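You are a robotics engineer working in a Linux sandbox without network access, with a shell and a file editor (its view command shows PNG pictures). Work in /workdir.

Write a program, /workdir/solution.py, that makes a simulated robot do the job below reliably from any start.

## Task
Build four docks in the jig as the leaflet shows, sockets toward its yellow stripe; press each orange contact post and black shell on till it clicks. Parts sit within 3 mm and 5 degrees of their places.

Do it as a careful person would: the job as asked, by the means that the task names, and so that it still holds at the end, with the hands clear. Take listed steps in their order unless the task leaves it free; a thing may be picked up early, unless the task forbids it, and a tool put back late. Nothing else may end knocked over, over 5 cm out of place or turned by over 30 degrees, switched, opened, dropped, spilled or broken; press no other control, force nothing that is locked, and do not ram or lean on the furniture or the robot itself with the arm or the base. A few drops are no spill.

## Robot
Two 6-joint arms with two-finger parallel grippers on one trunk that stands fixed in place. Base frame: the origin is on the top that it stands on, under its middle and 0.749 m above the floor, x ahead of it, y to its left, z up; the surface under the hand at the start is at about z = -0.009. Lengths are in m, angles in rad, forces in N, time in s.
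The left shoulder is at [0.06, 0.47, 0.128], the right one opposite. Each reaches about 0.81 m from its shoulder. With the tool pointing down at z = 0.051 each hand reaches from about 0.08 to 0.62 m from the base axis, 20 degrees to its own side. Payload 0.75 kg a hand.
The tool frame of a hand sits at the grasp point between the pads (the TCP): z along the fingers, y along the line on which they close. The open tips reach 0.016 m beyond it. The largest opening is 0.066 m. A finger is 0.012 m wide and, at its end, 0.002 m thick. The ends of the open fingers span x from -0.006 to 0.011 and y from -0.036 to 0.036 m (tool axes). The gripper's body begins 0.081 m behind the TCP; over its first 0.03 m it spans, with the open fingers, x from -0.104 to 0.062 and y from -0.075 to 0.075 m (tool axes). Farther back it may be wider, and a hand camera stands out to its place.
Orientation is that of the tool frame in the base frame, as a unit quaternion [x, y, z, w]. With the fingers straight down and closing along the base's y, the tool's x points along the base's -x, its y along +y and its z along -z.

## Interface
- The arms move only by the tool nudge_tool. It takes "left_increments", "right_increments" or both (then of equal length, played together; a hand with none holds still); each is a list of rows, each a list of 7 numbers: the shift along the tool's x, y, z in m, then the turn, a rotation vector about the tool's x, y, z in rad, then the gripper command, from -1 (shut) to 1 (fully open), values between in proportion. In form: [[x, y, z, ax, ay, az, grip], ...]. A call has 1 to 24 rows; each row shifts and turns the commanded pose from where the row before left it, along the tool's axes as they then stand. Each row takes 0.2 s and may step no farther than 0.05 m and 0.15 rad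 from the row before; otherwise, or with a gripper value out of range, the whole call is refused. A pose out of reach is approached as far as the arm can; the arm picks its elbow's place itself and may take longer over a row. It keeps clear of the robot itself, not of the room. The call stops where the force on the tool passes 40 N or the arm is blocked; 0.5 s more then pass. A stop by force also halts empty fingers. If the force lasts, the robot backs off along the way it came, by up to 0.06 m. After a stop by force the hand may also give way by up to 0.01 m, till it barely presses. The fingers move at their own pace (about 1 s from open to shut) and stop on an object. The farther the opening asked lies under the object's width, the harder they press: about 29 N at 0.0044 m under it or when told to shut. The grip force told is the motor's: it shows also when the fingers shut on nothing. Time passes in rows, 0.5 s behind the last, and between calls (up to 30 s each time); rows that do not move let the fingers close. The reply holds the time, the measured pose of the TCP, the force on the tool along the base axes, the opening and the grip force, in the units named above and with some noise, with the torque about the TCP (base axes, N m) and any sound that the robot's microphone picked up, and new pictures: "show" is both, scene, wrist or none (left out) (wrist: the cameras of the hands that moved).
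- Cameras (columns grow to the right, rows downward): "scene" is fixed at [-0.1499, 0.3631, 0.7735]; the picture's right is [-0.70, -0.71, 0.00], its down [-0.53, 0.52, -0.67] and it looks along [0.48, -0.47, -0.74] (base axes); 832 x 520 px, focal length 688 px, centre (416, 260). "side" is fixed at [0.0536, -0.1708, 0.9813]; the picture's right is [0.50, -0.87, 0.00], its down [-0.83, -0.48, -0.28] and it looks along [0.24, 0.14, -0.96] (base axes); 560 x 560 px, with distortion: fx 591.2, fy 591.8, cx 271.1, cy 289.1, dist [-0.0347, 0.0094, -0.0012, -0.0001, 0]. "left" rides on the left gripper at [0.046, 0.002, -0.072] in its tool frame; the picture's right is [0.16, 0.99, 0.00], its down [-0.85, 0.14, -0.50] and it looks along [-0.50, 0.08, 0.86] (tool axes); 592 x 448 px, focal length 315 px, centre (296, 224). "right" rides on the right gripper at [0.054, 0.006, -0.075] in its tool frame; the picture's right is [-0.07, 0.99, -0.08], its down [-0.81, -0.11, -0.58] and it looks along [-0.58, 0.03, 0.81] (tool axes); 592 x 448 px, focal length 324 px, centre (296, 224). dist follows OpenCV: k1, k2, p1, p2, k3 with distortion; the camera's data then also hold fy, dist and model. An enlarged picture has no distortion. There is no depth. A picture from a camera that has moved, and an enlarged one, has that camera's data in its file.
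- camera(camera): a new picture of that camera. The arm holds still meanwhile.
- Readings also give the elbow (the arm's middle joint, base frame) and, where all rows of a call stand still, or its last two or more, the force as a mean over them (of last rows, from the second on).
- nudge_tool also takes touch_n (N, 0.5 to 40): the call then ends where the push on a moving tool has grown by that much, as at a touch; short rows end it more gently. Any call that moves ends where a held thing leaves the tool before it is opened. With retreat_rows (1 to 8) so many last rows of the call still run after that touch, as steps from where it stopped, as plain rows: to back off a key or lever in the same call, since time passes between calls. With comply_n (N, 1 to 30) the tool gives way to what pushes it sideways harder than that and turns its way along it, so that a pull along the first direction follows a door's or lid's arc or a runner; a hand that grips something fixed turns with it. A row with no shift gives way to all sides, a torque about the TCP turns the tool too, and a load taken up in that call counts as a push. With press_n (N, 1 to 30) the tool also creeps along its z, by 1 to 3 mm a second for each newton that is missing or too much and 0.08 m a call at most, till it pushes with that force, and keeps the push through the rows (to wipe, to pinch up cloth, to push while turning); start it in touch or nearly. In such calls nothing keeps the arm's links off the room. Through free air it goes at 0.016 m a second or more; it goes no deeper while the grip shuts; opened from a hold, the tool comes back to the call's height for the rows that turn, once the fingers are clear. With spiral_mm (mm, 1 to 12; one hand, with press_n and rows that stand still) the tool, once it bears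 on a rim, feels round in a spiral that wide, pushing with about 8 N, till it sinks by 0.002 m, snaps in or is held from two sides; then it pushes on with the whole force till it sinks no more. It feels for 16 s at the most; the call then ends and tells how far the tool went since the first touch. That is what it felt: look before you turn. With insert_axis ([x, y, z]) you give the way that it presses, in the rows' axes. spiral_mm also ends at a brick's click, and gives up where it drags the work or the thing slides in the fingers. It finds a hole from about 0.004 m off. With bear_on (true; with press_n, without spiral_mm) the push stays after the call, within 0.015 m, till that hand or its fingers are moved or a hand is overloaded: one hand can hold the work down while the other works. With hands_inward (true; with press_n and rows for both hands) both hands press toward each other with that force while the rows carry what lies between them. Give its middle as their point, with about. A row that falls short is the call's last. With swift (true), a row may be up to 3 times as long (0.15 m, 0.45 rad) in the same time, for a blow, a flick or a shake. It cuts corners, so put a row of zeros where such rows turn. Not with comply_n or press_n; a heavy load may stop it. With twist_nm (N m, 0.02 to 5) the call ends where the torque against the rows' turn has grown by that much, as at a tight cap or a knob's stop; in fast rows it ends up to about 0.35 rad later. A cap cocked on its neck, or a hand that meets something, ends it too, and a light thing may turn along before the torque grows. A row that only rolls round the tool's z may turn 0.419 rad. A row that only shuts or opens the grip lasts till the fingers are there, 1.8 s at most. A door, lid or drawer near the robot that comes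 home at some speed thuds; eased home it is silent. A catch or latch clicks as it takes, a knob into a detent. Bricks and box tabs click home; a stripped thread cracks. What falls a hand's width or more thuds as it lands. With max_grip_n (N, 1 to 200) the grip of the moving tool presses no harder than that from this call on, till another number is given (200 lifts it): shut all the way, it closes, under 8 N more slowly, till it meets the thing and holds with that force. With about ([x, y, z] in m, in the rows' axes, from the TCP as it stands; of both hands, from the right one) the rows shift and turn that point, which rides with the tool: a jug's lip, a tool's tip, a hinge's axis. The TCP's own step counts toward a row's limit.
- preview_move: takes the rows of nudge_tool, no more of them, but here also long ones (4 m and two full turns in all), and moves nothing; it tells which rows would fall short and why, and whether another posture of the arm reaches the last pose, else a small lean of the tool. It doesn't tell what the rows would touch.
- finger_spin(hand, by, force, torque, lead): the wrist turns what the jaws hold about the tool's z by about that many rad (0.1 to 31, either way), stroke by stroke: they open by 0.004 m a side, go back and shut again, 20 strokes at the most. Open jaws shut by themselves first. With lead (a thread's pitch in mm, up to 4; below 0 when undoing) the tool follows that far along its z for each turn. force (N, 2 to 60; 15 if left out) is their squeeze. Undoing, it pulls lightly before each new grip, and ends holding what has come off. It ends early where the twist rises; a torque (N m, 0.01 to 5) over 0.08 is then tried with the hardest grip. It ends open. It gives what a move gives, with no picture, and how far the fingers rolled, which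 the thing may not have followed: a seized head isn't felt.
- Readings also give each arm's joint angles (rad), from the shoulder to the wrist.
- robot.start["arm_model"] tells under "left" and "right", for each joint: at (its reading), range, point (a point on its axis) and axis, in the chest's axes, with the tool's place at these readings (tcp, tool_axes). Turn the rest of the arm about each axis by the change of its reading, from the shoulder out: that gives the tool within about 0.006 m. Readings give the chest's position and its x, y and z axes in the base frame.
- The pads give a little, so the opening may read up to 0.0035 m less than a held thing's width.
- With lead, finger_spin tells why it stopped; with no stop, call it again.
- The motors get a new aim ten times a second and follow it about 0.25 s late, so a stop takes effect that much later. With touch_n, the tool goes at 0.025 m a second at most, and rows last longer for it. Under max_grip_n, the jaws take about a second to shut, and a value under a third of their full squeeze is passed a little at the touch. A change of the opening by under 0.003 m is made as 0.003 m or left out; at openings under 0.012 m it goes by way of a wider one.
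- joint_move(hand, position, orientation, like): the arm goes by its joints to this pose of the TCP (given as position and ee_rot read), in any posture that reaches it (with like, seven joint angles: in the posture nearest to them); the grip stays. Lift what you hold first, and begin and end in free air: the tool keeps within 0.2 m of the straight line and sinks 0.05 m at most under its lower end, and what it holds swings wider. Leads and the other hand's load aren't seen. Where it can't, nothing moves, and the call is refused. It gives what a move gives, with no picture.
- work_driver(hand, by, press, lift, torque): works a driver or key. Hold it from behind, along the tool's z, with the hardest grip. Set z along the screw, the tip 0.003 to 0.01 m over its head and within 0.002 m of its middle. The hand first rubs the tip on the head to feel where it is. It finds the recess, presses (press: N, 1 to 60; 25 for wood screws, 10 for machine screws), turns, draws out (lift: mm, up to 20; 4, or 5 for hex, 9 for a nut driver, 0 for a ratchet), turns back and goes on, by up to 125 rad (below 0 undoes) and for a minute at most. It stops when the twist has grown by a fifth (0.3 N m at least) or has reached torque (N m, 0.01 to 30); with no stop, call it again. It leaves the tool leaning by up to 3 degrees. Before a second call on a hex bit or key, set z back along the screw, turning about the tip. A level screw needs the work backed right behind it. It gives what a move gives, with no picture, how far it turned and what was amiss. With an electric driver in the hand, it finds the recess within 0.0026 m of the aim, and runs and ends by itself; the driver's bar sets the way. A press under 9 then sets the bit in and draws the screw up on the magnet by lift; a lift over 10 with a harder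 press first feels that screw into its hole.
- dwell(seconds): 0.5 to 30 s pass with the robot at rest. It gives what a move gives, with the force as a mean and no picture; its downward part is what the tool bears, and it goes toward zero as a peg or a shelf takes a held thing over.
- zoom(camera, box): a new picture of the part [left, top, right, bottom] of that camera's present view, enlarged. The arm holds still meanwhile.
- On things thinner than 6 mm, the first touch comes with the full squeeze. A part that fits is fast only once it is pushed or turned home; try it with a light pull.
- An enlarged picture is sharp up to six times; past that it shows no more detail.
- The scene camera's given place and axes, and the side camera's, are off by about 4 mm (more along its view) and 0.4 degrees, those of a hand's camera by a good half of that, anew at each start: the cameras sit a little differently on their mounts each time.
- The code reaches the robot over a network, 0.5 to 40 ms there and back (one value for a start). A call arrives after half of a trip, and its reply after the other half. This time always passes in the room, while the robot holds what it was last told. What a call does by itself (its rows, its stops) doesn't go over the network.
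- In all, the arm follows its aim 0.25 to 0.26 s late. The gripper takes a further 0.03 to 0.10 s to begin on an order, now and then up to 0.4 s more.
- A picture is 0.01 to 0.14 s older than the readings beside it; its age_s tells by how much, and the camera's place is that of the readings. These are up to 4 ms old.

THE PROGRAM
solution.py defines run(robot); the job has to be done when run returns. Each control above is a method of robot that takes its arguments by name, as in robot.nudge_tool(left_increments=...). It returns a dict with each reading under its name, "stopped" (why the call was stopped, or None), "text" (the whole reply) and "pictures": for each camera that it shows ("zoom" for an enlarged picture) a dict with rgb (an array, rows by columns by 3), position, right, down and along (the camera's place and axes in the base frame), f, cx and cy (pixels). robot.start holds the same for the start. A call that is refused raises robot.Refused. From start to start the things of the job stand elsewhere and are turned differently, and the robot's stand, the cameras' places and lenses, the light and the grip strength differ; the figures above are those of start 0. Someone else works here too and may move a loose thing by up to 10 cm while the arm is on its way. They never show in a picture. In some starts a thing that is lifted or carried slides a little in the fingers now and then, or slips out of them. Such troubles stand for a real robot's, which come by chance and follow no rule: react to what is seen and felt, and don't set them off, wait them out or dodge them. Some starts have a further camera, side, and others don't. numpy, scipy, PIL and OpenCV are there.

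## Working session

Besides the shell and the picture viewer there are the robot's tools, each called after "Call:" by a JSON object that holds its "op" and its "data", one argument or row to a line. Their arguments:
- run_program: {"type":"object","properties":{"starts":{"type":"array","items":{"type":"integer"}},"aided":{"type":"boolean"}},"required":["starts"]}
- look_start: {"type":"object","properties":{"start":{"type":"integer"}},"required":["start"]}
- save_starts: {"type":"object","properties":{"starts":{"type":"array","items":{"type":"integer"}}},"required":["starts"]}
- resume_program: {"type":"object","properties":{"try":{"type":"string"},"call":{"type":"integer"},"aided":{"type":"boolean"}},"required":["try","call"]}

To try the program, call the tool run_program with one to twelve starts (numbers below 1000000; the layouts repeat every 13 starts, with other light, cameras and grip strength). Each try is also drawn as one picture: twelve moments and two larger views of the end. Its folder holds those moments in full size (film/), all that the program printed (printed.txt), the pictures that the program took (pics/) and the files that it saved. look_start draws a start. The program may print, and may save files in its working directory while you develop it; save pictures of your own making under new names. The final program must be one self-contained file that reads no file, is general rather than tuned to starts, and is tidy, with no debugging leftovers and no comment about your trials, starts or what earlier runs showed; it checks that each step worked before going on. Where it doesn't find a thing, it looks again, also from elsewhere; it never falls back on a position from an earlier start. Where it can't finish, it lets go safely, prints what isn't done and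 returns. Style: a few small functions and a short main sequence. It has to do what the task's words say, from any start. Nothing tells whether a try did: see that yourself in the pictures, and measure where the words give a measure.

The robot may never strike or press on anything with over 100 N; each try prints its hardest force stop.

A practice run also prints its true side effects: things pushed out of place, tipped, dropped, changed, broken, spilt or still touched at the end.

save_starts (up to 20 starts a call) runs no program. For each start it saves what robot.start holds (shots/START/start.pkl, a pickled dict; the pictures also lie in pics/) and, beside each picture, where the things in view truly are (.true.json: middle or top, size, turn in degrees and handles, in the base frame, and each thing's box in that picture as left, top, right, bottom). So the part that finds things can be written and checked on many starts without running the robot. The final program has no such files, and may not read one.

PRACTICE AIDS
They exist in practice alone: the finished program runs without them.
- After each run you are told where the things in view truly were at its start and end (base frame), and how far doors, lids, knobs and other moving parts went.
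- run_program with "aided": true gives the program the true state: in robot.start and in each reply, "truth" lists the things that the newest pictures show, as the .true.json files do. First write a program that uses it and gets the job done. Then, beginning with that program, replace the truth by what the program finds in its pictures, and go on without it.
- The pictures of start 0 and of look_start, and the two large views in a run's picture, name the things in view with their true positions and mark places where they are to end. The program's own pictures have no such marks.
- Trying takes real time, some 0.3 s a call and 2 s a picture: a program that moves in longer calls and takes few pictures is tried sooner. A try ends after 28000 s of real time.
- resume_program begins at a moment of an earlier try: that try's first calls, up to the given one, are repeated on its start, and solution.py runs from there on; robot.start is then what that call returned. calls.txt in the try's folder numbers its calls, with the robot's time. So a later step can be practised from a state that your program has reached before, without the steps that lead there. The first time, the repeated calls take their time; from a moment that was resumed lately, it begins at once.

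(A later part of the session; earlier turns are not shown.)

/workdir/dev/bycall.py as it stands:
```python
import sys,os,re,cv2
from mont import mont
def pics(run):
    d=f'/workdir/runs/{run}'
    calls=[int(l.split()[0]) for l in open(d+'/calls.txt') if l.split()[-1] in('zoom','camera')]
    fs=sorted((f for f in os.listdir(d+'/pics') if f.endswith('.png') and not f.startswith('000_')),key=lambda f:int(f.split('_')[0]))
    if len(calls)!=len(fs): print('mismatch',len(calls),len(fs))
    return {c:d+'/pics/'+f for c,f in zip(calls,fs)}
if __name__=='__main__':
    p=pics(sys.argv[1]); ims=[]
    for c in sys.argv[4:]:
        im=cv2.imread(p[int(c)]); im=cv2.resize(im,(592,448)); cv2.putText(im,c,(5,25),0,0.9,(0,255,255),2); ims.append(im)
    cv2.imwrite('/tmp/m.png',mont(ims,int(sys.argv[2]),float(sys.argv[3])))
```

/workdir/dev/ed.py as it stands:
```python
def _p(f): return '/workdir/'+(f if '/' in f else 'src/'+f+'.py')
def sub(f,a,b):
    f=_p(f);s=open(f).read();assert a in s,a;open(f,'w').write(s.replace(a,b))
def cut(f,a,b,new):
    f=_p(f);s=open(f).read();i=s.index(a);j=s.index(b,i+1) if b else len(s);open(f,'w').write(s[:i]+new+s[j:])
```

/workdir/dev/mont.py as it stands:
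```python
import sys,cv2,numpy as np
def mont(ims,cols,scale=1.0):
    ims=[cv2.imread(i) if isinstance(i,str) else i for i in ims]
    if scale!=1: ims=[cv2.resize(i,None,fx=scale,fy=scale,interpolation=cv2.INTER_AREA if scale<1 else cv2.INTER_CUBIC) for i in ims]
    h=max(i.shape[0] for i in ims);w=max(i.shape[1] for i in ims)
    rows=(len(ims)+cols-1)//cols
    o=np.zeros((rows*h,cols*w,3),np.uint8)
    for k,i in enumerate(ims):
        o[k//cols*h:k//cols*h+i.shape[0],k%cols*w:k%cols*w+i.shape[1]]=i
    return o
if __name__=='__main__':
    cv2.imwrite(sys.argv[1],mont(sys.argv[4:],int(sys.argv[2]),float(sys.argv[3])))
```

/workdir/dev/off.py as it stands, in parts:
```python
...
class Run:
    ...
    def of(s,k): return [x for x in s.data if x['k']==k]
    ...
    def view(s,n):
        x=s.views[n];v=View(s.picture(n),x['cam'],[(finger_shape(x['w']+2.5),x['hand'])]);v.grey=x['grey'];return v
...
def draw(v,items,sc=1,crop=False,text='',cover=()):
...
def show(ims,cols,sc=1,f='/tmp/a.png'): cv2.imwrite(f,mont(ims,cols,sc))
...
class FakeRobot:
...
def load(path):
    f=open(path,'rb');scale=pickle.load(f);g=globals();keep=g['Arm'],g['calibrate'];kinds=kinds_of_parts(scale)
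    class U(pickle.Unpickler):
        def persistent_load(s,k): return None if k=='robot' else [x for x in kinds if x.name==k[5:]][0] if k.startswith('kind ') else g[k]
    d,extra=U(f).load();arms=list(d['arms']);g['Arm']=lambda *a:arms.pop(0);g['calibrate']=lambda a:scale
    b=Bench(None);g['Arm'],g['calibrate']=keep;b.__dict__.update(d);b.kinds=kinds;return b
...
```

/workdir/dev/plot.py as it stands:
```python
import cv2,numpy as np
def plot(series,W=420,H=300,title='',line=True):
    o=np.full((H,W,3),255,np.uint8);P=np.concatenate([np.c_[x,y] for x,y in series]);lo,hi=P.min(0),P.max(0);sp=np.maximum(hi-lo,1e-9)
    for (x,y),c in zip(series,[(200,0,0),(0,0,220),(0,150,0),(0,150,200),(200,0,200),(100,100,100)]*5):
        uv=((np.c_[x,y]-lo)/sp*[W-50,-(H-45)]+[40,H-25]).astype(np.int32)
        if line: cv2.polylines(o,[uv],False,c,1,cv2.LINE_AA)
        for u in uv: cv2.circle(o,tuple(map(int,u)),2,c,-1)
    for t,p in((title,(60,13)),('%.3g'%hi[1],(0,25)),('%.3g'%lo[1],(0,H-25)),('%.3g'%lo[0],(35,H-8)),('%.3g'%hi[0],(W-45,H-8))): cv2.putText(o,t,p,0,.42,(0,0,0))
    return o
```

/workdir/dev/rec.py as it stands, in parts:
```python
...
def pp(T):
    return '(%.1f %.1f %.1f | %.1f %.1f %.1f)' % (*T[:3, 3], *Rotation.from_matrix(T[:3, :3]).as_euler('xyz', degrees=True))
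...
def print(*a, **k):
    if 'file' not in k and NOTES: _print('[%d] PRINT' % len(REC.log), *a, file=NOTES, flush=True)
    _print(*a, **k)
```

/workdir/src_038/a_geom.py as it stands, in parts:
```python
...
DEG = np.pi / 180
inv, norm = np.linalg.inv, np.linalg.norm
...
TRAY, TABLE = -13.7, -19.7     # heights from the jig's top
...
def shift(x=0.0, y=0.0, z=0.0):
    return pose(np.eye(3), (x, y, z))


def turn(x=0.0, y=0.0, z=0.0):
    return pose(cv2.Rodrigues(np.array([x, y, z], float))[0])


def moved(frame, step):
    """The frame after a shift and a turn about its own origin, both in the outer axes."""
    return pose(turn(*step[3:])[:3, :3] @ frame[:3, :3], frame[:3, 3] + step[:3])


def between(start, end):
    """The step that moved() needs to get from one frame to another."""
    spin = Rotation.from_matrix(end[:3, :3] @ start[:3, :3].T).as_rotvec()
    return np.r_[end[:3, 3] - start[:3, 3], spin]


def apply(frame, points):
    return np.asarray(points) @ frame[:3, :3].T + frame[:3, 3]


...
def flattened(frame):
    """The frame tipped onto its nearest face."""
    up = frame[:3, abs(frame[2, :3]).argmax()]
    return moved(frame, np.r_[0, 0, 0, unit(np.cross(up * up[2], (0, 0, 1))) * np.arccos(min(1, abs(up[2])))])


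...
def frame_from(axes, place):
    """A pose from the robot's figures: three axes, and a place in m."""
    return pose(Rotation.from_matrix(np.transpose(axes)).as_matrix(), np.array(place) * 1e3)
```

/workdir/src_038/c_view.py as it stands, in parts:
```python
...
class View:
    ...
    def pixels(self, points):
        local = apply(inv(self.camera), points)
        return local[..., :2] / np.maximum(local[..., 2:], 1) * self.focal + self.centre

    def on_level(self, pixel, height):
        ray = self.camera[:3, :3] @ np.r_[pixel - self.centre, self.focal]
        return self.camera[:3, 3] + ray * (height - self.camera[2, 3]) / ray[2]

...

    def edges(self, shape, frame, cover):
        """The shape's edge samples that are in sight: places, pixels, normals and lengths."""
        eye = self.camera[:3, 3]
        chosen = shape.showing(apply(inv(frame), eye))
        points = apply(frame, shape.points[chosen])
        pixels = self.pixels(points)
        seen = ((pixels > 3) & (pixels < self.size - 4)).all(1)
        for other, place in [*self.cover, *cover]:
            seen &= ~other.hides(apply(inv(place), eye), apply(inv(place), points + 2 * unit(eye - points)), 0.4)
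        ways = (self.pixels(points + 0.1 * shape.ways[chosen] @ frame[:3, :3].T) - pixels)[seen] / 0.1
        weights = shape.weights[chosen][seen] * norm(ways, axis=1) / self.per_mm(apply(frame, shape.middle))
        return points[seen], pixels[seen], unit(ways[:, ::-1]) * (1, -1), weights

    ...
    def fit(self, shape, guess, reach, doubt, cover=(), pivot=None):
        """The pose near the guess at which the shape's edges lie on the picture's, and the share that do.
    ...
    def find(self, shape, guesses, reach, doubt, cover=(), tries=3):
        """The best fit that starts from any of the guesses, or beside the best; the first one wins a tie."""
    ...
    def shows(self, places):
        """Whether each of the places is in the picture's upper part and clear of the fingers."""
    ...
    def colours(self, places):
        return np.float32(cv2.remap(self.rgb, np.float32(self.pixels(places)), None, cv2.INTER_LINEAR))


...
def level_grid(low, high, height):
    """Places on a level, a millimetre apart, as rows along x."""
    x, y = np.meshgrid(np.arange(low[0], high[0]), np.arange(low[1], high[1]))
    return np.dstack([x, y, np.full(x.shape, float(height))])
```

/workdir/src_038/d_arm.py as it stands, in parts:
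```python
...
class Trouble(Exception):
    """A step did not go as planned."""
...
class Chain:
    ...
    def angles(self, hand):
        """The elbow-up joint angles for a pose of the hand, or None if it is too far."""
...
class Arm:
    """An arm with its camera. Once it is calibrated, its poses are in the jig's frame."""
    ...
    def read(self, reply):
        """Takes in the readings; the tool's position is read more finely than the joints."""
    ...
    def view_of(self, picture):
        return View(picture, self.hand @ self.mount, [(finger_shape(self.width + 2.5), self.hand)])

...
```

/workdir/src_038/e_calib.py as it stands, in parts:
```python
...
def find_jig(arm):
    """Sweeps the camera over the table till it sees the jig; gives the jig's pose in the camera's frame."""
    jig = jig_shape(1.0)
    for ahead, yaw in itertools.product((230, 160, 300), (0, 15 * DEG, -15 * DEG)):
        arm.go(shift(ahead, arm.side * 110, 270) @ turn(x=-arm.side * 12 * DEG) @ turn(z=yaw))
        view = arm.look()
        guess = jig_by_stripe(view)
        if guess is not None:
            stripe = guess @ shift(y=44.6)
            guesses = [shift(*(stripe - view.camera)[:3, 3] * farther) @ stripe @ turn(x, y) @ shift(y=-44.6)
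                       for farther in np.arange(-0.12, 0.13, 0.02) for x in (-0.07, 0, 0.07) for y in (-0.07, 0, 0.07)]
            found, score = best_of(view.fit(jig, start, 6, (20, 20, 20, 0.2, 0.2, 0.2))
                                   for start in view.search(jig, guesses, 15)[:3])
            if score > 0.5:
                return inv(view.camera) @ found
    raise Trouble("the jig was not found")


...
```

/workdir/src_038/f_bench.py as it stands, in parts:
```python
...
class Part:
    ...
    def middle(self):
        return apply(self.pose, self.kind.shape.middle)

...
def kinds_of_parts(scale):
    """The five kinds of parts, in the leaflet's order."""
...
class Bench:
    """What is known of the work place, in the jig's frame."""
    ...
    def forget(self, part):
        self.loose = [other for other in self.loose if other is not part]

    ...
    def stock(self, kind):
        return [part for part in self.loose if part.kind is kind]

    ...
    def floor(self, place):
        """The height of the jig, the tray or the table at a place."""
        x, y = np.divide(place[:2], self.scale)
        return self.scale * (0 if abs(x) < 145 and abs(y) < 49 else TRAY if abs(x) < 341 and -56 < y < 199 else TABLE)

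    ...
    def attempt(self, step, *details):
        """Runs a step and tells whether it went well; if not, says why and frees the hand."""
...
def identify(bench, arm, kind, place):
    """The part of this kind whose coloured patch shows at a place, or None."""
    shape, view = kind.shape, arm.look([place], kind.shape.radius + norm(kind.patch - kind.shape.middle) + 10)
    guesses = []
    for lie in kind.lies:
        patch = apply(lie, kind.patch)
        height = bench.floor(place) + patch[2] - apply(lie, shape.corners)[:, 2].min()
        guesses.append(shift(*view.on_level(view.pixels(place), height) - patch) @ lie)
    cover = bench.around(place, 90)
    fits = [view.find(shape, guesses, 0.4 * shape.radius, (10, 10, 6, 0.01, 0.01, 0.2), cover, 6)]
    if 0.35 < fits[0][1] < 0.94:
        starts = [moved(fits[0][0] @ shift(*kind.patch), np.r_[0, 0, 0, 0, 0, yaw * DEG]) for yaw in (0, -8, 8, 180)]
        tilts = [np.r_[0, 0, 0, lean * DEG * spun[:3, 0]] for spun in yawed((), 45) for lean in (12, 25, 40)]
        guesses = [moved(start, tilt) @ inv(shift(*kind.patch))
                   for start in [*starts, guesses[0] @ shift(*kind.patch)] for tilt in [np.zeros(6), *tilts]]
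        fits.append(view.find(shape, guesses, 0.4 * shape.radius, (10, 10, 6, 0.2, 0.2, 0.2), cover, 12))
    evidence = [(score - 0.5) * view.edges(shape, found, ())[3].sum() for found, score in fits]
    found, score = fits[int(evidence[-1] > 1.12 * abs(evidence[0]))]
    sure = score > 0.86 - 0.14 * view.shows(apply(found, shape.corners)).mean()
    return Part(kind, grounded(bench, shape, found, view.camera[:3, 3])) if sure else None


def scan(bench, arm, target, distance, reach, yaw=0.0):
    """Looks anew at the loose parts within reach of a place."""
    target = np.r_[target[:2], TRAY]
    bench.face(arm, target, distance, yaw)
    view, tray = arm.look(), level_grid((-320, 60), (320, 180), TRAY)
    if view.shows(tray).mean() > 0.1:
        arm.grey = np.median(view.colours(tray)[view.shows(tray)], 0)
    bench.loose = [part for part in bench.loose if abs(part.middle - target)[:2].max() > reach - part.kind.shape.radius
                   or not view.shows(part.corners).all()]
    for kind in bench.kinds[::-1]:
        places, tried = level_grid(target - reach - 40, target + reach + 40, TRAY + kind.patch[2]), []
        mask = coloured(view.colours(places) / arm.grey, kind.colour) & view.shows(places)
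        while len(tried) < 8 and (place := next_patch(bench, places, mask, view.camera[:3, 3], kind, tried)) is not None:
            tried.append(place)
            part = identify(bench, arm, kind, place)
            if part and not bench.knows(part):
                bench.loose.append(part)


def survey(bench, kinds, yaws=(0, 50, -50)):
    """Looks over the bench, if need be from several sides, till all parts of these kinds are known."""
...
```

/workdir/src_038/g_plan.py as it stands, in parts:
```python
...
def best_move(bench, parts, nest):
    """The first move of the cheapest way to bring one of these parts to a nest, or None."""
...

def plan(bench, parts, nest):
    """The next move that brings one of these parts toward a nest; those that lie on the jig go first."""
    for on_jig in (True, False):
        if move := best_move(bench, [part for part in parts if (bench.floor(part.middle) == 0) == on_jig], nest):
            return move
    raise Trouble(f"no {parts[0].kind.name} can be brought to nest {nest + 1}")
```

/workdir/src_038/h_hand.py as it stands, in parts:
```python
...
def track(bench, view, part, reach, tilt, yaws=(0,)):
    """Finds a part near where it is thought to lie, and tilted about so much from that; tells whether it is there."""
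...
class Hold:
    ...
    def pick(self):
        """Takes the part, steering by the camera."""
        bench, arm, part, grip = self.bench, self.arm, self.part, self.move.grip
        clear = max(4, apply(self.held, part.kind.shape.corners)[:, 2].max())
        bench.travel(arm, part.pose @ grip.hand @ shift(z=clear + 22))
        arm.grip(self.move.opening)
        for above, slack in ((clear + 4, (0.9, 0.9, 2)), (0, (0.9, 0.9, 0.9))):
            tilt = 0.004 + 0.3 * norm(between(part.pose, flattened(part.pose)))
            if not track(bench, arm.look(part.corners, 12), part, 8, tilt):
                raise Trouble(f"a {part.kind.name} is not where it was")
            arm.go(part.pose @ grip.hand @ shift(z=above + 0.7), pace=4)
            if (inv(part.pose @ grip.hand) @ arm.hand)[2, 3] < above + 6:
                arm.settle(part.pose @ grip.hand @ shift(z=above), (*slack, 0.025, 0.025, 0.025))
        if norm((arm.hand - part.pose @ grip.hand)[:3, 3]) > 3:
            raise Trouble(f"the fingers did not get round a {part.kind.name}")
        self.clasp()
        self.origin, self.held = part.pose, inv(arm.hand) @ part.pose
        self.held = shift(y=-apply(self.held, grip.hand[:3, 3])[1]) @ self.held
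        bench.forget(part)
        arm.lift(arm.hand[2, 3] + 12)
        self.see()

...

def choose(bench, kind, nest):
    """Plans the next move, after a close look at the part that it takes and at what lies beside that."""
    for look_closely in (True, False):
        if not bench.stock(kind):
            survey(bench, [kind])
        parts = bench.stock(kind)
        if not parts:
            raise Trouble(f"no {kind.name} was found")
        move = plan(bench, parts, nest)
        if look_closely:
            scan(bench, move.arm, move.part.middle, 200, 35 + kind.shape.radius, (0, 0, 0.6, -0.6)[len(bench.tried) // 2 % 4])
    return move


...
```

```bash
cd /workdir/dev; cat > z4.py <<'EOF'
exec(open('off.py').read())
import json
from bycall import pics
RUN='038_start302'
P=pics(RUN); start=pickle.load(open('/workdir/runs/039_start302/rec.pkl','rb'))['start']
kindof={int(l.split()[0]):l.split()[-1] for l in open(f'/workdir/runs/{RUN}/calls.txt') if l.split()[0].isdigit()}
def pic(c): return dict(json.load(open(P[c][:-4]+'.json')),rgb=cv2.imread(P[c])[...,::-1].copy())
def cam(p): return frame_from([p[k] for k in('right','down','along')],p['position'])
Q=sorted(P)
def look(s,*a):
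    c=Q.pop(0);p=pic(c);given=inv(s.chain.home)@cam(s.lens)
    s.angles=s.chain.angles(cam(p)@inv(given));v=s.view_of(p);v.n=c;return v
Arm.look=look;Arm.go=lambda *a,**k:None;Arm.jump=lambda *a:None
b=Bench(FakeRobot(start));print(b.scale,Q[0])
pickle.dump([(a.base,a.offsets,a.sag,a.mount) for a in b.arms]+[b.scale],open('/tmp/cal302.pkl','wb'))
last=None
for c in sorted(P):
    if kindof[c]=='camera' and c>=Q[0]-1 or kindof[c]=='camera' and last:
        last=c;arm=b.arms['right' in P[c]];Q[:]=[c,10**6];v=arm.look();n=0
        while kindof.get(c+n+1)=='zoom':n+=1
        t=level_grid((-320,60),(320,180),TRAY); s=v.shows(t)
        g=np.median(v.colours(t)[s],0).mean() if s.mean()>0.1 else 0
        print(c,arm.name[0],v.on_level(np.array([296,90]),TRAY)[:2].round(),'g%.0f'%g,'z',n,end=' | ')
EOF
python z4.py
```

```text
1.0153501950850958 67
67 l [-82.  97.] g81 z 10 | 80 l [-258.  100.] g81 z 3 | 85 l [-258.   -4.] g90 z 2 | 94 r [81. 92.] g85 z 8 | 105 r [259.  96.] g75 z 3 | 110 r [257. -11.] g61 z 4 | 121 l [-203. -107.] g87 z 0 | 123 l [ -72. -106.] g78 z 0 | 125 l [-77.  -5.] g79 z 4 | 133 l [-395.    7.] g97 z 1 | 137 l [-204.   10.] g91 z 1 | 167 l [-104.  146.] g78 z 1 | 199 l [-144.   64.] g86 z 2 | 231 l [17. 60.] g74 z 1 | 270 r [204.   3.] g66 z 1 | 339 l [-394.   20.] g0 z 1 | 412 r [103. 140.] g77 z 1 | 451 r [-39.  88.] g83 z 2 | 483 r [125.  95.] g78 z 1 | 509 r [ 151. -115.] g0 z 1 | 542 r [ 161. -111.] g0 z 1 | 576 r [295.  -3.] g32 z 0 | 620 l [-226.   86.] g81 z 1 | 675 r [ 30. 141.] g80 z 1 | 707 r [-67.  75.] g84 z 1 | 743 r [138.  59.] g76 z 2 | 760 r [ 32. -14.] g74 z 1 | 763 r [ 34. -15.] g68 z 0 | 766 r [152.  74.] g82 z 4 | 772 r [140.  58.] g80 z 1 | 789 r [ 34. -14.] g79 z 1 | 792 r [ 35. -16.] g72 z 0 | 794 r [153.  74.] g84 z 2 | 798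 r [149.  59.] g74 z 2 | 815 r [ 32. -15.] g66 z 1 | 818 r [ 35. -15.] g74 z 0 | 820 r [152.  74.] g79 z 2 | 824 r [181.  45.] g78 z 1 | 857 r [ 152. -113.] g0 z 1 | 893 r [281.  82.] g82 z 1 | 938 l [-290.  137.] g88 z 1 | 1000 r [-34. 141.] g83 z 1 | 1040 l [-111.   80.] g80 z 1 | 1076 r [139.  59.] g80 z 1 | 1098 r [-36. -14.] g86 z 1 | 1101 r [-38. -15.] g85 z 0 | 1104 r [146.  65.] g82 z 1 | 1107 r [141.  58.] g83 z 1 | 1125 r [-36. -16.] g77 z 1 | 1128 r [-39. -15.] g87 z 0 | 1131 r [153.  75.] g82 z 1 | 1134 r [148.  58.] g82 z 1 | 1154 r [-37. -14.] g78 z 1 | 1157 r [-38. -15.] g82 z 0 | 1160 r [146.  64.] g88 z 2 | 1164 r [134.  59.] g77 z 1 | 1201 r [ 151. -116.] g0 z 1 | 1241 r [ 151. -114.] g0 z 1 | 1307 r [-38. -15.] g94 z 1 | 1310 r [-37. -13.] g86 z 0 | 1312 r [-36. -27.] g87 z 0 | 1317 r [-36. -15.] g91 z 1 | 1320 r [-36. -15.] g75 z 0 | 1322 r [-51. -47.] g90 z 0 | 1327 r [-36. -15.] g80 z 1 | 1330 r [-37. -14.] g85 z 0 | 1332 r [-68. -68.] g89 z 0 | 1338 r [-38. -16.] g82 z 1 | 1341 r [-37. -14.] g83 z 0 | 1343 r [-85. -87.] g93 z 0 | 1348 r [-37. -16.] g86 z 1 | 1351 r [-37. -15.] g84 z 0 | 1353 r [ -92. -108.] g0 z 0 | 1359 r [-36. -15.] g94 z 1 | 1362 r [-37. -14.] g80 z 0 | 1365 r [ -98. -129.] g0 z 0 | 1370 r [-35. -16.] g81 z 1 | 1373 r [-35. -16.] g85 z 0 | 1375 r [-101. -149.] g0 z 0 | 1377 r [-107.  -16.] g84 z 1 | 1380 r [-108.  -13.] g86 z 0 | 1382 r [-37. -16.] g83 z 1 | 1385 r [-36. -14.] g84 z 0 | 1390 r [-36. -16.] g78 z 1 | 1393 r [-36. -14.] g88 z 0 | 1395 r [-49. -27.] g90 z 0 | 1400 r [-35. -14.] g79 z 1 | 1403 r [-37. -15.] g78 z 0 | 1405 r [-65. -45.] g94 z 0 | 1410 r [-36. -15.] g83 z 1 | 1413 r [-37. -15.] g84 z 0 | 1415 r [-80. -67.] g85 z 0 | 1420 r [-37. -15.] g88 z 1 | 1423 r [-34. -15.] g77 z 0 | 1425 r [-85. -86.] g80 z 0 |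 1430 r [-38. -16.] g77 z 1 | 1433 r [-38. -14.] g84 z 0 | 1435 r [ -92. -106.] g0 z 0 | 1441 r [-37. -16.] g85 z 1 | 1444 r [-35. -14.] g81 z 0 | 1447 r [ -97. -125.] g0 z 0 | 1452 r [-39. -15.] g76 z 1 | 1455 r [-37. -13.] g73 z 0 | 1457 r [-102. -145.] g0 z 0 | 1462 r [-35. -16.] g84 z 1 | 1465 r [-37. -13.] g86 z 0 | 1467 r [-100. -164.] g0 z 0 | 1472 r [-35. -17.] g84 z 1 | 1475 r [-36. -15.] g79 z 0 | 1477 r [ -95. -183.] g0 z 0 | 1483 r [-37. -16.] g79 z 1 | 1486 r [-37. -14.] g85 z 0 | 1488 r [ -94. -200.] g0 z 0 | 1491 r [ 32. -14.] g83 z 1 | 1494 r [ 35. -15.] g78 z 0 | 1496 r [103. -13.] g71 z 1 | 1499 r [104. -14.] g68 z 0 | 
```

```bash
cd /workdir/dev; sed -n '1,/^b=Bench/p' z4.py > z5.py; cat >> z5.py <<'EOF'
Bench.face=lambda *a:None
_id=identify;ims=[]
def identify(bench,arm,kind,place):
    c=Q[0]
    if kindof[c]!='zoom': print('  extra',kind.name,place);return None
    r=_id(bench,arm,kind,place);Q.insert(0,c);v=arm.look()
    print('  ',c,kind.name,place,r and (pp(r.pose),v.shows(r.corners).mean().round(2),v.fit(kind.shape,r.pose,2,(10,10,6,.2,.2,.2))[1].round(2)))
    if c>700: ims.append(draw(v,[(kind.shape,r.pose)] if r else [],text=str(c)))
    return r
def do(c,target,reach):
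    Q[:]=[x for x in sorted(P) if x>=c];print(c);scan(b,b.arms['right' in P[c]],np.array(target,float),0,reach)
s=b.scale
do(94,(80*s,110*s),135);do(105,(255*s,115*s),135);do(110,(255*s,10*s),135)
b.loose=[p for p in b.loose if p.kind.name!='shell' or norm(p.middle[:2]-(281,94))<20]
do(766,(150,85),120)
show(ims,2,.8)
EOF
python z5.py
```

```text
1.0153501950850958 67
94
   95 shell [203.23 126.69   4.3 ] ('(205.0 126.5 -13.9 | -0.0 0.0 -22.7)', np.float64(0.44), np.float64(0.97))
   96 post [164.23  74.69   2.3 ] ('(159.9 61.3 -9.6 | 90.0 -0.0 151.5)', np.float64(0.29), np.float64(0.92))
   97 post [138.23  69.69   2.3 ] ('(131.5 58.4 -8.7 | 90.0 -0.0 144.7)', np.float64(0.53), np.float64(0.87))
   98 post [124.23 105.69   2.3 ] ('(132.9 121.5 -9.6 | 90.0 0.0 -26.8)', np.float64(0.74), np.float64(0.91))
   99 post [17.23 69.69  2.3 ] ('(17.6 68.8 -13.9 | -0.0 0.0 -12.0)', np.float64(0.79), np.float64(1.0))
   100 ring [-38.77  99.69  -8.7 ] ('(-38.1 99.0 -13.9 | 0.0 0.0 -1.0)', np.float64(0.8), np.float64(0.98))
   101 board [102.23 165.69  -6.7 ] ('(103.3 154.8 -10.3 | 0.0 0.0 0.0)', np.float64(0.1), np.float64(0.99))
   102 board [ 34.23 165.69  -6.7 ] ('(33.7 154.8 -10.1 | 0.0 -0.0 0.1)', np.float64(0.16), np.float64(1.0))
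  extra board [-32.77 136.69  -6.7 ]
105
   106 shell [206.91 126.77   4.3 ] ('(204.6 126.4 -13.9 | 0.0 0.0 -22.5)', np.float64(0.46), np.float64(0.96))
   107 shell [281.91  94.77   4.3 ] ('(280.3 94.1 -13.9 | -0.0 0.0 -51.7)', np.float64(0.56), np.float64(0.95))
   108 post [169.91  73.77   2.3 ] ('(160.0 61.2 -9.0 | 90.0 -0.0 151.5)', np.float64(0.29), np.float64(0.89))
  extra plate [148.91  80.77 -11.2 ]
110
   111 shell [281.91  93.15   4.3 ] ('(281.1 94.0 -13.9 | -0.0 0.0 -51.5)', np.float64(0.47), np.float64(0.98))
   112 shell [294.91   8.15   4.3 ] ('(296.7 9.2 -13.9 | 0.0 0.0 40.2)', np.float64(0.5), np.float64(0.95))
   113 shell [206.91  12.15   4.3 ] ('(206.6 13.5 -13.9 | 0.0 -0.0 103.8)', np.float64(0.51), np.float64(0.94))
   114 post [168.91  68.15   2.3 ] ('(160.8 61.3 -9.6 | 90.0 -0.0 151.2)', np.float64(0.32), np.float64(0.94))
766
   767 post [140.   68.    2.3] None
   768 post [187.   52.    2.3] ('(176.9 44.6 -7.2 | -74.8 63.4 -77.3)', np.float64(0.01), np.float64(0.82))
   769 post [133.   58.    2.3] None
   770 post [145.   79.    2.3] ('(152.9 86.9 -13.1 | 18.4 -0.1 -0.5)', np.float64(0.82), np.float64(0.9))
  extra post [192.   63.    2.3]
  extra plate [152.   82.  -11.2]
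```

```bash
cd /workdir/dev; sed -i '/^s=b.scale/,$d' z5.py; cat >> z5.py <<'EOF'
sh=Part(b.kinds[4],shift(281.1,94,-13.9)@turn(z=-51.5*DEG))
for t in ((152,86),(153,88),(154,90),(156,88),(158,88)):
    b.loose=[sh];keep=b.kinds;b.kinds=keep[4:];do(766,t,120);b.kinds=keep
show(ims,3,.7)
EOF
python z5.py
```

```text
1.0153501950850958 67
766
   767 shell [271.   25.    4.3] ('(269.8 -8.5 23.1 | 114.0 -13.8 177.3)', np.float64(0.62), np.float64(0.82))
766
   767 shell [272.   25.    4.3] None
766
   767 shell [273.   25.    4.3] None
766
   767 shell [275.   25.    4.3] None
766
   767 shell [277.   25.    4.3] ('(284.6 -2.7 17.1 | -116.2 -58.8 34.6)', np.float64(0.68), np.float64(0.76))
```

```bash
cd /workdir/dev; cat > z6.py <<'EOF'
exec(open('off.py').read())
import warnings; warnings.filterwarnings('ignore')
rows=[]
for pat in ('028*','029*','035*','037*','039*'):
  for f in sorted(glob.glob('/workdir/runs/%s/rec.pkl'%pat)):
    r=Run(os.path.dirname(f));K={k.name:k for k in kinds_of_parts(r.scale)}
    for x in r.of('identify'):
        if not x['ok']: continue
        (c,p),=r.log[x['n']-1][2]['pictures'].items()
        loc=apply(inv(r.views[x['n']]['cam']),apply(x['res'][0],K[x['kind']].shape.points));px=loc[:,:2]/loc[:,2:]*p['f']+(p['cx'],p['cy'])
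        from PIL import Image
        size=np.array(Image.open(r.files[x['n']]).size)
        sh=((px>0)&(px<size)).all(1).mean()
        low=apply(x['res'][0],K[x['kind']].shape.corners)[:,2].min()
        rows.append((sh,r.name,x['n'],x['kind'],pp(x['res'][0]),round(x['res'][1],2),round(low,1)))
print(len(rows),[(t,sum(x[0]<t for x in rows)) for t in (.999,.95,.9,.8,.7,.6,.5)])
for x in sorted(rows)[:40]: print('%.2f'%x[0],*x[1:])
EOF
python z6.py
```

```text
2275 [(0.999, np.int64(88)), (0.95, np.int64(44)), (0.9, np.int64(38)), (0.8, np.int64(34)), (0.7, np.int64(32)), (0.6, np.int64(27)), (0.5, np.int64(17))]
0.08 028/105 108 plate (15.5 26.6 -25.9 | 38.3 27.3 0.9) 0.86 -51.1
0.10 028/100 82 plate (-290.7 23.5 -14.3 | 0.1 -0.1 -7.4) 1.0 -14.3
0.11 037/101 77 plate (-195.1 6.2 -13.7 | -0.1 0.1 52.8) 0.97 -13.8
0.12 028/101 77 plate (-195.8 6.3 -16.0 | -0.0 0.4 52.9) 0.94 -16.1
0.14 028/109 85 plate (-298.7 21.1 -17.2 | -0.3 -0.2 -30.1) 1.0 -17.4
0.17 029/117 85 plate (-227.6 5.7 -19.7 | -5.2 -0.0 -25.2) 0.86 -22.6
0.18 029/110 84 plate (-292.1 19.8 -16.2 | -0.1 0.2 -12.2) 1.0 -16.3
0.21 037/26 82 plate (-223.5 6.7 -14.3 | -0.0 -0.4 -25.1) 0.89 -14.5
0.22 028/102 82 plate (-280.2 11.0 -16.1 | -0.4 0.0 -3.2) 0.99 -16.3
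0.24 029/118 80 plate (-201.0 5.5 -16.0 | -0.9 0.6 -11.6) 0.95 -16.7
0.25 029/115 76 plate (-206.9 19.2 -17.8 | -1.3 0.9 -25.3) 0.97 -18.8
0.35 028/102 113 post (175.4 -66.1 -31.9 | 89.6 -0.3 73.3) 0.98 -36.2
0.35 028/107 78 plate (-206.0 20.6 -15.0 | -0.2 -0.1 -19.6) 0.92 -15.1
0.43 035/36 79 plate (-195.9 6.3 -14.5 | -0.4 0.2 52.9) 0.94 -14.8
0.48 039/302 77 plate (-207.6 20.0 -15.8 | -0.8 0.6 -19.5) 0.99 -16.4
0.50 028/100 95 shell (213.2 18.3 -13.6 | -0.2 -0.2 176.1) 0.89 -13.8
0.50 028/109 78 plate (-218.5 26.5 -16.1 | -0.9 0.6 -5.6) 0.95 -16.9
0.50 029/115 96 shell (226.1 16.1 -14.5 | 0.0 -0.3 141.5) 0.93 -14.6
0.52 028/104 92 plate (-297.9 42.6 -17.5 | -0.0 -0.1 54.3) 0.94 -17.5
0.52 037/114 83 plate (-280.6 48.1 -16.3 | 0.1 -0.2 9.1) 0.97 -16.5
0.53 029/114 82 plate (-280.8 47.9 -16.2 | 0.1 -0.0 9.1) 0.98 -16.3
0.53 035/114 83 plate (-280.7 47.3 -16.3 | 0.0 -0.1 9.2) 0.95 -16.3
0.56 028/102 76 plate (-205.4 19.1 -17.0 | -0.3 0.3 -25.0) 0.88 -17.2
0.56 028/104 106 shell (193.5 8.4 27.1 | 89.4 13.7 -162.7) 0.78 -7.2
0.56 028/104 1020 plate (-227.7 53.3 -16.4 | 0.1 -0.2 14.1) 0.94 -16.5
0.59 035/33 114 post (222.8 -37.4 -8.0 | 89.3 0.4 -95.4) 0.99 -12.3
0.60 037/101 83 plate (-281.1 47.8 -16.4 | 0.1 0.3 9.1) 0.98 -16.6
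0.60 028/101 83 plate (-281.2 47.7 -16.3 | -0.0 0.2 9.1) 0.98 -16.4
0.60 029/119 105 shell (214.7 27.5 -14.2 | 0.3 0.4 -17.2) 0.93 -14.5
0.64 028/106 83 plate (-202.4 27.3 -15.4 | 0.2 0.1 -90.6) 0.95 -15.6
0.67 035/33 85 plate (-431.4 27.7 -23.4 | 0.2 -0.4 -58.2) 0.98 -23.6
0.67 035/33 986 plate (-302.3 108.8 -18.6 | 0.0 -0.0 5.5) 0.99 -18.6
0.77 029/117 91 plate (-298.1 42.1 -16.4 | 0.0 0.2 54.4) 0.9 -16.5
0.79 035/117 90 plate (-297.5 42.7 -17.1 | -0.1 0.2 54.3) 0.92 -17.2
0.81 028/109 112 shell (305.4 61.3 -13.9 | 0.0 -0.0 -36.7) 0.94 -13.9
0.81 037/26 89 plate (-297.8 42.4 -16.7 | -0.1 0.1 54.3) 0.91 -16.8
0.85 037/209 70 post (11.9 87.2 -7.3 | 90.4 -0.4 -10.1) 0.98 -11.8
0.90 035/36 85 plate (-281.4 47.0 -16.5 | -0.2 0.4 9.2) 0.95 -16.7
0.90 035/209 71 post (11.9 87.6 -7.3 | 90.4 -0.6 -10.0) 0.96 -11.7
0.91 028/108 114 post (215.8 -58.7 -7.8 | 90.1 -0.2 -162.8) 0.97 -12.1
```

```bash
cd /workdir/dev; sed -n '1,/^b=Bench/p' z4.py > z7.py; cat >> z7.py <<'EOF'
print([(c,kindof[c][0]) for c in sorted(P) if 742<c<830 or 1075<c<1170])
T=shift(131.8,58.3,-9.6)@turn(z=145.7*DEG)@turn(x=90*DEG);kind=b.kinds[3];arm=b.arms[1];ims=[]
other=[(kind.shape,shift(160,61.3,-9.6)@turn(z=151.4*DEG)@turn(x=90*DEG))]
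S=sorted(P)
for end in (760,789,815,1098,1125,1154):
  for c in S[S.index(end)-2:S.index(end)]:
    Q[:]=[c];arm.width=20;v=arm.look();o=[]
    for cover in ([],[(b.tray,np.eye(4))]):
        G=[moved(T,np.r_[0,0,z,0,0,0]) for z in (0,-3.5,3.5)]
        f,s=v.find(kind.shape,G,8,(5,5,5,.004,.004,.15),cover,2);o+=[pp(f),round(s,2)]
    print(c,*o);ims.append(draw(v,[(kind.shape,f),(b.tray,np.eye(4))],text=str(c)))
show(ims,4,.6)
EOF
python z7.py
```

```text
1.0153501950850958 67
[(743, 'c'), (744, 'z'), (745, 'z'), (752, 'z'), (760, 'c'), (761, 'z'), (763, 'c'), (766, 'c'), (767, 'z'), (768, 'z'), (769, 'z'), (770, 'z'), (772, 'c'), (773, 'z'), (780, 'z'), (789, 'c'), (790, 'z'), (792, 'c'), (794, 'c'), (795, 'z'), (796, 'z'), (798, 'c'), (799, 'z'), (800, 'z'), (806, 'z'), (815, 'c'), (816, 'z'), (818, 'c'), (820, 'c'), (821, 'z'), (822, 'z'), (824, 'c'), (825, 'z'), (1076, 'c'), (1077, 'z'), (1084, 'z'), (1087, 'z'), (1098, 'c'), (1099, 'z'), (1101, 'c'), (1104, 'c'), (1105, 'z'), (1107, 'c'), (1108, 'z'), (1115, 'z'), (1125, 'c'), (1126, 'z'), (1128, 'c'), (1131, 'c'), (1132, 'z'), (1134, 'c'), (1135, 'z'), (1141, 'z'), (1143, 'z'), (1154, 'c'), (1155, 'z'), (1157, 'c'), (1160, 'c'), (1161, 'z'), (1162, 'z'), (1164, 'c'), (1165, 'z'), (1169, 'z')]
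745 (132.3 58.3 -8.2 | 90.0 0.2 146.2) 0.93 (132.3 58.3 -8.2 | 90.0 0.2 146.2) 0.93
752 (132.0 58.6 -8.9 | 90.0 0.0 145.7) 0.67 (131.7 58.2 -9.1 | 89.8 0.0 145.7) 0.68
773 (132.3 58.0 -8.5 | 89.9 0.1 146.1) 0.92 (132.3 58.1 -8.5 | 89.9 0.2 146.1) 0.94
780 (132.1 58.7 -9.0 | 90.1 0.0 145.6) 0.65 (132.0 58.5 -9.1 | 90.0 0.0 145.7) 0.68
800 (132.9 58.9 -9.8 | 89.9 0.0 146.9) 0.97 (132.9 58.9 -9.8 | 89.9 0.0 146.9) 0.97
806 (132.0 58.8 -8.7 | 89.9 0.0 145.8) 0.67 (131.9 58.7 -8.8 | 89.9 0.1 145.8) 0.69
1084 (132.0 58.6 -9.1 | 90.0 0.0 145.5) 0.71 (131.9 58.5 -9.1 | 89.9 0.0 145.5) 0.71
1087 (132.6 59.7 -8.9 | 90.3 0.0 145.6) 0.63 (132.4 59.2 -9.1 | 90.0 0.0 145.8) 0.65
1108 (132.5 57.9 -8.5 | 89.9 0.3 146.2) 0.94 (132.5 57.9 -8.5 | 90.0 0.3 146.2) 0.94
1115 (132.1 58.9 -8.7 | 90.0 0.0 145.6) 0.67 (132.0 58.8 -8.8 | 90.0 0.0 145.6) 0.68
1141 (132.1 58.7 -8.8 | 90.0 -0.0 145.7) 0.68 (131.9 58.5 -8.9 | 89.9 0.0 145.7) 0.71
1143 (132.5 59.5 -9.0 | 90.1 0.0 145.5) 0.61 (132.2 59.0 -9.2 | 90.0 0.0 145.6) 0.64
```

View /tmp/a.png

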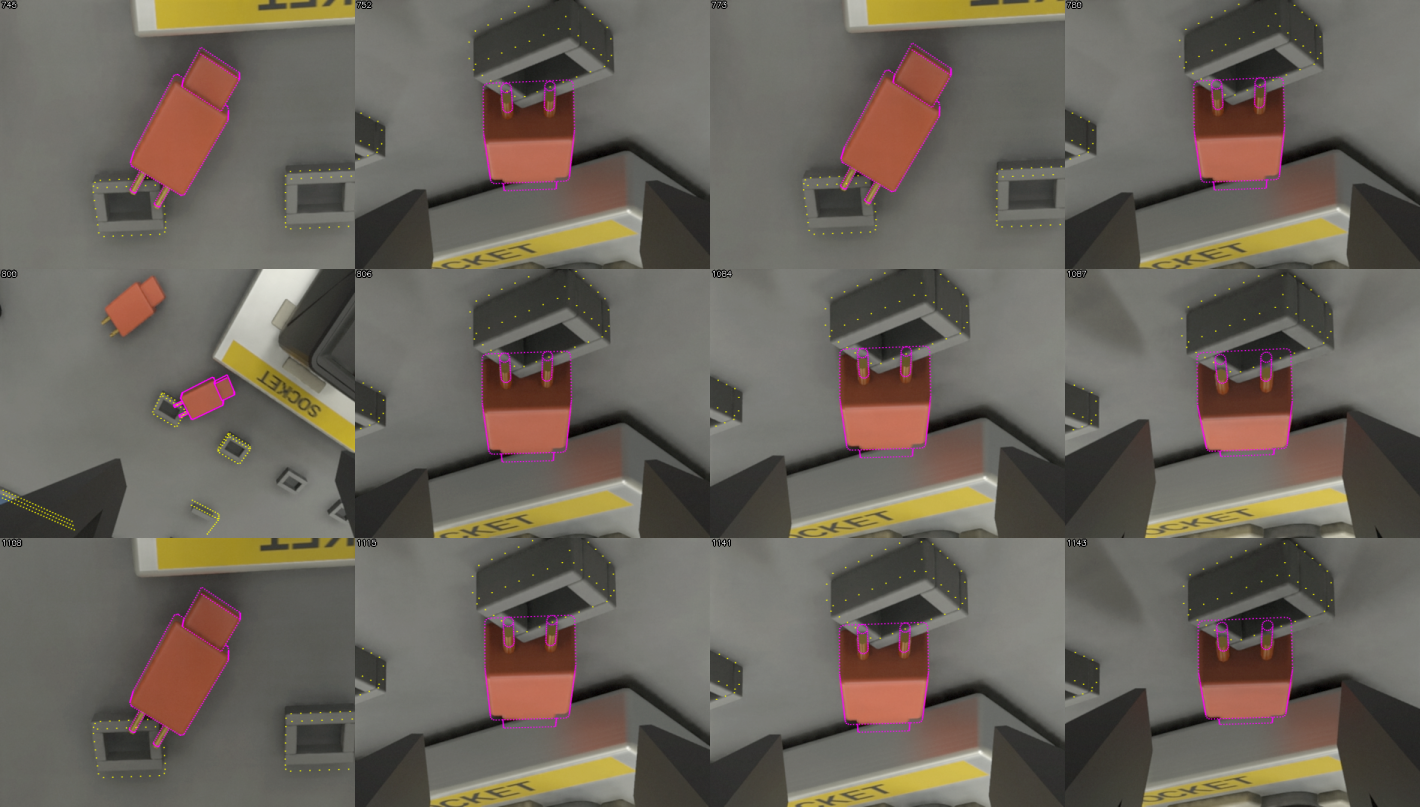

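```bash
cd /workdir/dev; sed -i 's/for cover in (\[\],\[(b.tray,np.eye(4))\]):/for cover,t in (([],.004),([],.05),([],.1),([(b.tray,np.eye(4))],.1)):/; s/(5,5,5,.004,.004,.15)/(5,5,5,t,t,.15)/' z7.py; python z7.py | tail -12
```

```text
745 (132.3 58.3 -8.2 | 90.0 0.2 146.2) 0.93 (132.3 58.4 -8.7 | 89.5 0.8 146.1) 0.94 (132.2 58.3 -9.6 | 82.7 0.2 145.5) 0.98 (132.2 58.3 -9.6 | 82.7 0.2 145.5) 0.98
752 (132.0 58.6 -8.9 | 90.0 0.0 145.7) 0.67 (131.9 58.6 -10.5 | 84.4 -0.2 145.5) 0.86 (131.9 58.7 -10.4 | 84.4 -0.2 145.5) 0.86 (131.9 58.6 -10.5 | 84.4 -0.1 145.5) 0.85
773 (132.3 58.0 -8.5 | 89.9 0.1 146.1) 0.92 (132.2 58.1 -9.9 | 82.8 0.2 145.4) 0.97 (132.3 58.2 -9.1 | 89.3 0.8 146.1) 0.95 (132.3 58.2 -9.1 | 89.3 0.8 146.1) 0.95
780 (132.1 58.7 -9.0 | 90.1 0.0 145.6) 0.65 (132.0 58.7 -10.7 | 84.4 -0.1 145.5) 0.85 (132.0 58.7 -10.7 | 84.3 -0.1 145.5) 0.85 (132.0 58.7 -10.7 | 84.4 -0.1 145.5) 0.87
800 (132.9 58.9 -9.8 | 89.9 0.0 146.9) 0.97 (132.9 58.9 -10.3 | 88.6 1.0 146.6) 0.97 (132.9 59.0 -10.4 | 88.4 1.2 146.6) 0.97 (132.9 59.0 -10.4 | 88.4 1.2 146.6) 0.97
806 (132.0 58.8 -8.7 | 89.9 0.0 145.8) 0.67 (131.8 58.7 -10.4 | 84.4 -0.2 145.6) 0.85 (131.9 58.8 -10.4 | 84.3 -0.2 145.6) 0.85 (131.8 58.7 -10.4 | 84.3 -0.1 145.6) 0.85
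1084 (132.0 58.6 -9.1 | 90.0 0.0 145.5) 0.71 (132.0 58.7 -10.7 | 84.3 -0.1 145.5) 0.85 (132.0 58.7 -10.6 | 84.3 -0.1 145.5) 0.85 (132.0 58.7 -10.7 | 84.3 -0.1 145.5) 0.87
1087 (132.6 59.7 -8.9 | 90.3 0.0 145.6) 0.63 (132.2 59.0 -10.2 | 84.5 -0.1 145.6) 0.88 (132.2 59.0 -10.2 | 84.5 -0.1 145.5) 0.89 (132.2 59.0 -10.2 | 84.5 -0.1 145.6) 0.92
1108 (132.5 57.9 -8.5 | 89.9 0.3 146.2) 0.94 (132.4 57.9 -9.9 | 82.9 0.3 145.5) 0.97 (132.4 57.9 -9.8 | 82.7 0.2 145.5) 0.97 (132.4 57.9 -9.8 | 82.7 0.2 145.5) 0.97
1115 (132.1 58.9 -8.7 | 90.0 0.0 145.6) 0.67 (132.0 58.9 -10.4 | 84.4 -0.0 145.6) 0.84 (132.1 58.9 -10.4 | 84.4 -0.0 145.6) 0.83 (132.0 58.8 -10.5 | 84.4 -0.1 145.6) 0.86
1141 (132.1 58.7 -8.8 | 90.0 -0.0 145.7) 0.68 (131.9 58.6 -10.5 | 84.4 -0.1 145.6) 0.84 (131.9 58.6 -10.5 | 84.4 -0.2 145.6) 0.85 (132.0 58.6 -10.5 | 84.4 -0.1 145.6) 0.85
1143 (132.5 59.5 -9.0 | 90.1 0.0 145.5) 0.61 (132.2 59.0 -10.3 | 84.5 -0.2 145.6) 0.87 (132.2 59.0 -10.3 | 84.5 -0.2 145.6) 0.87 (132.2 59.0 -10.3 | 84.5 -0.3 145.6) 0.89
```

```bash
cd /workdir/dev; cat > e.py <<'EOF'
from ed import *
sub('c_view','''    def edges(self, shape, frame, cover):''','''    def frames(self, pixels):
        return ((pixels > 3) & (pixels < self.size - 4)).all(1)

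    def edges(self, shape, frame, cover):''')
sub('c_view','''        seen = ((pixels > 3) & (pixels < self.size - 4)).all(1)
''','''        seen = self.frames(pixels)
''')
sub('f_bench','''    sure = score > 0.86 - 0.14 * view.shows(apply(found, shape.corners)).mean()
''','''    corners = apply(found, shape.corners)
    sure = score > 0.72 + 0.14 * np.mean(~view.shows(corners)) + 0.3 * np.mean(~view.frames(view.pixels(corners)))
''')
sub('f_bench','''def scan(bench, arm, target, distance, reach, yaw=0.0):''','''def gauge_grey(arm, view):
    """Measures the tray's colour, if enough of it shows; shells and shadows may darken much of that."""
    tray = level_grid((-325, -45), (325, 185), TRAY)
    seen = view.shows(tray) & ((abs(tray[..., 0]) > 155) | (tray[..., 1] > 58))
    if seen.mean() > 0.1:
        arm.grey = np.percentile(view.colours(tray)[seen], 70, 0)


def scan(bench, arm, target, distance, reach, yaw=0.0):''')
cut('f_bench','''    view, tray = arm.look(), level_grid''','''    bench.loose = [part for part in bench.loose if abs''','''    view = arm.look()
    gauge_grey(arm, view)
''')
cut('h_hand','''            tilt = 0.004 + 0.3 *''','''                raise Trouble(f"a {part.kind.name} is not where it was")''','''            view, tilt = arm.look(part.corners, 12), 0.004 + 0.3 * norm(between(part.pose, flattened(part.pose)))
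            if not (track(bench, view, part, 8, tilt) or track(bench, view, part, 8, tilt + 0.06)):
''')
cut('h_hand','''def choose(bench, kind, nest):''','''        if look_closely:''','''def seek_afresh(bench, parts):
    """Looks closely at parts that may have been seen wrongly, and from other sides for any that are then missing."""
    for part in parts:
        bench.forget(part)
        bench.attempt(scan, bench.arms[int(part.middle[0] > 0)], part.middle, 250, 120)
    survey(bench, [parts[0].kind], (50, -50))


def choose(bench, kind, nest):
    """Plans the next move, after a close look at the part that it takes and at what lies beside that."""
    for look_closely in (True, False):
        if not bench.stock(kind):
            survey(bench, [kind])
        parts = bench.stock(kind)
        if not parts:
            raise Trouble(f"no {kind.name} was found")
        move = plan(bench, parts, nest)
        if not move:
            seek_afresh(bench, parts)
            raise Trouble(f"no {kind.name} can be brought to nest {nest + 1}")
''')
cut('g_plan','''def plan(bench, parts, nest):''',None,'''def plan(bench, parts, nest):
    """The next move that brings one of these parts toward a nest, or None; those that lie on the jig go first."""
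    on_jig = [part for part in parts if bench.floor(part.middle) == 0]
    return best_move(bench, on_jig, nest) or best_move(bench, [part for part in parts if part not in on_jig], nest)
''')
EOF
python e.py; grep -n "plan(" ../src/*.py *.py | grep -v "^e.py" | cut -c1-170
```

```text
../src/g_plan.py:160:def plan(bench, parts, nest):
../src/h_hand.py:278:        move = plan(bench, parts, nest)
../src/h_hand.py:349:        Hold(bench, plan(bench, [whole], nest)).carry_out(nest)
pl.py:6:        try: m=plan(b,[p],int(nest));print(run,pp(p.pose),'%.1f'%m.cost,m.arm.name,pp(m.grip.hand),'w%.0f+%.0f'%(m.grip.width,m.opening-m.grip.width),pp(m.goal),'
rec.py:119:def plan(bench, parts, nest):
rec.py:120:    t = time.process_time(); m = _plan(bench, parts, nest)
syn.py:54:def plan(bench,parts,nest):
syn.py:57:        t=time.process_time(); CUR[0]=m=_plan(bench,parts,nest); CUR[1]=key; COST.append((m.cost,m.part.kind.name,time.process_time()-t))
```

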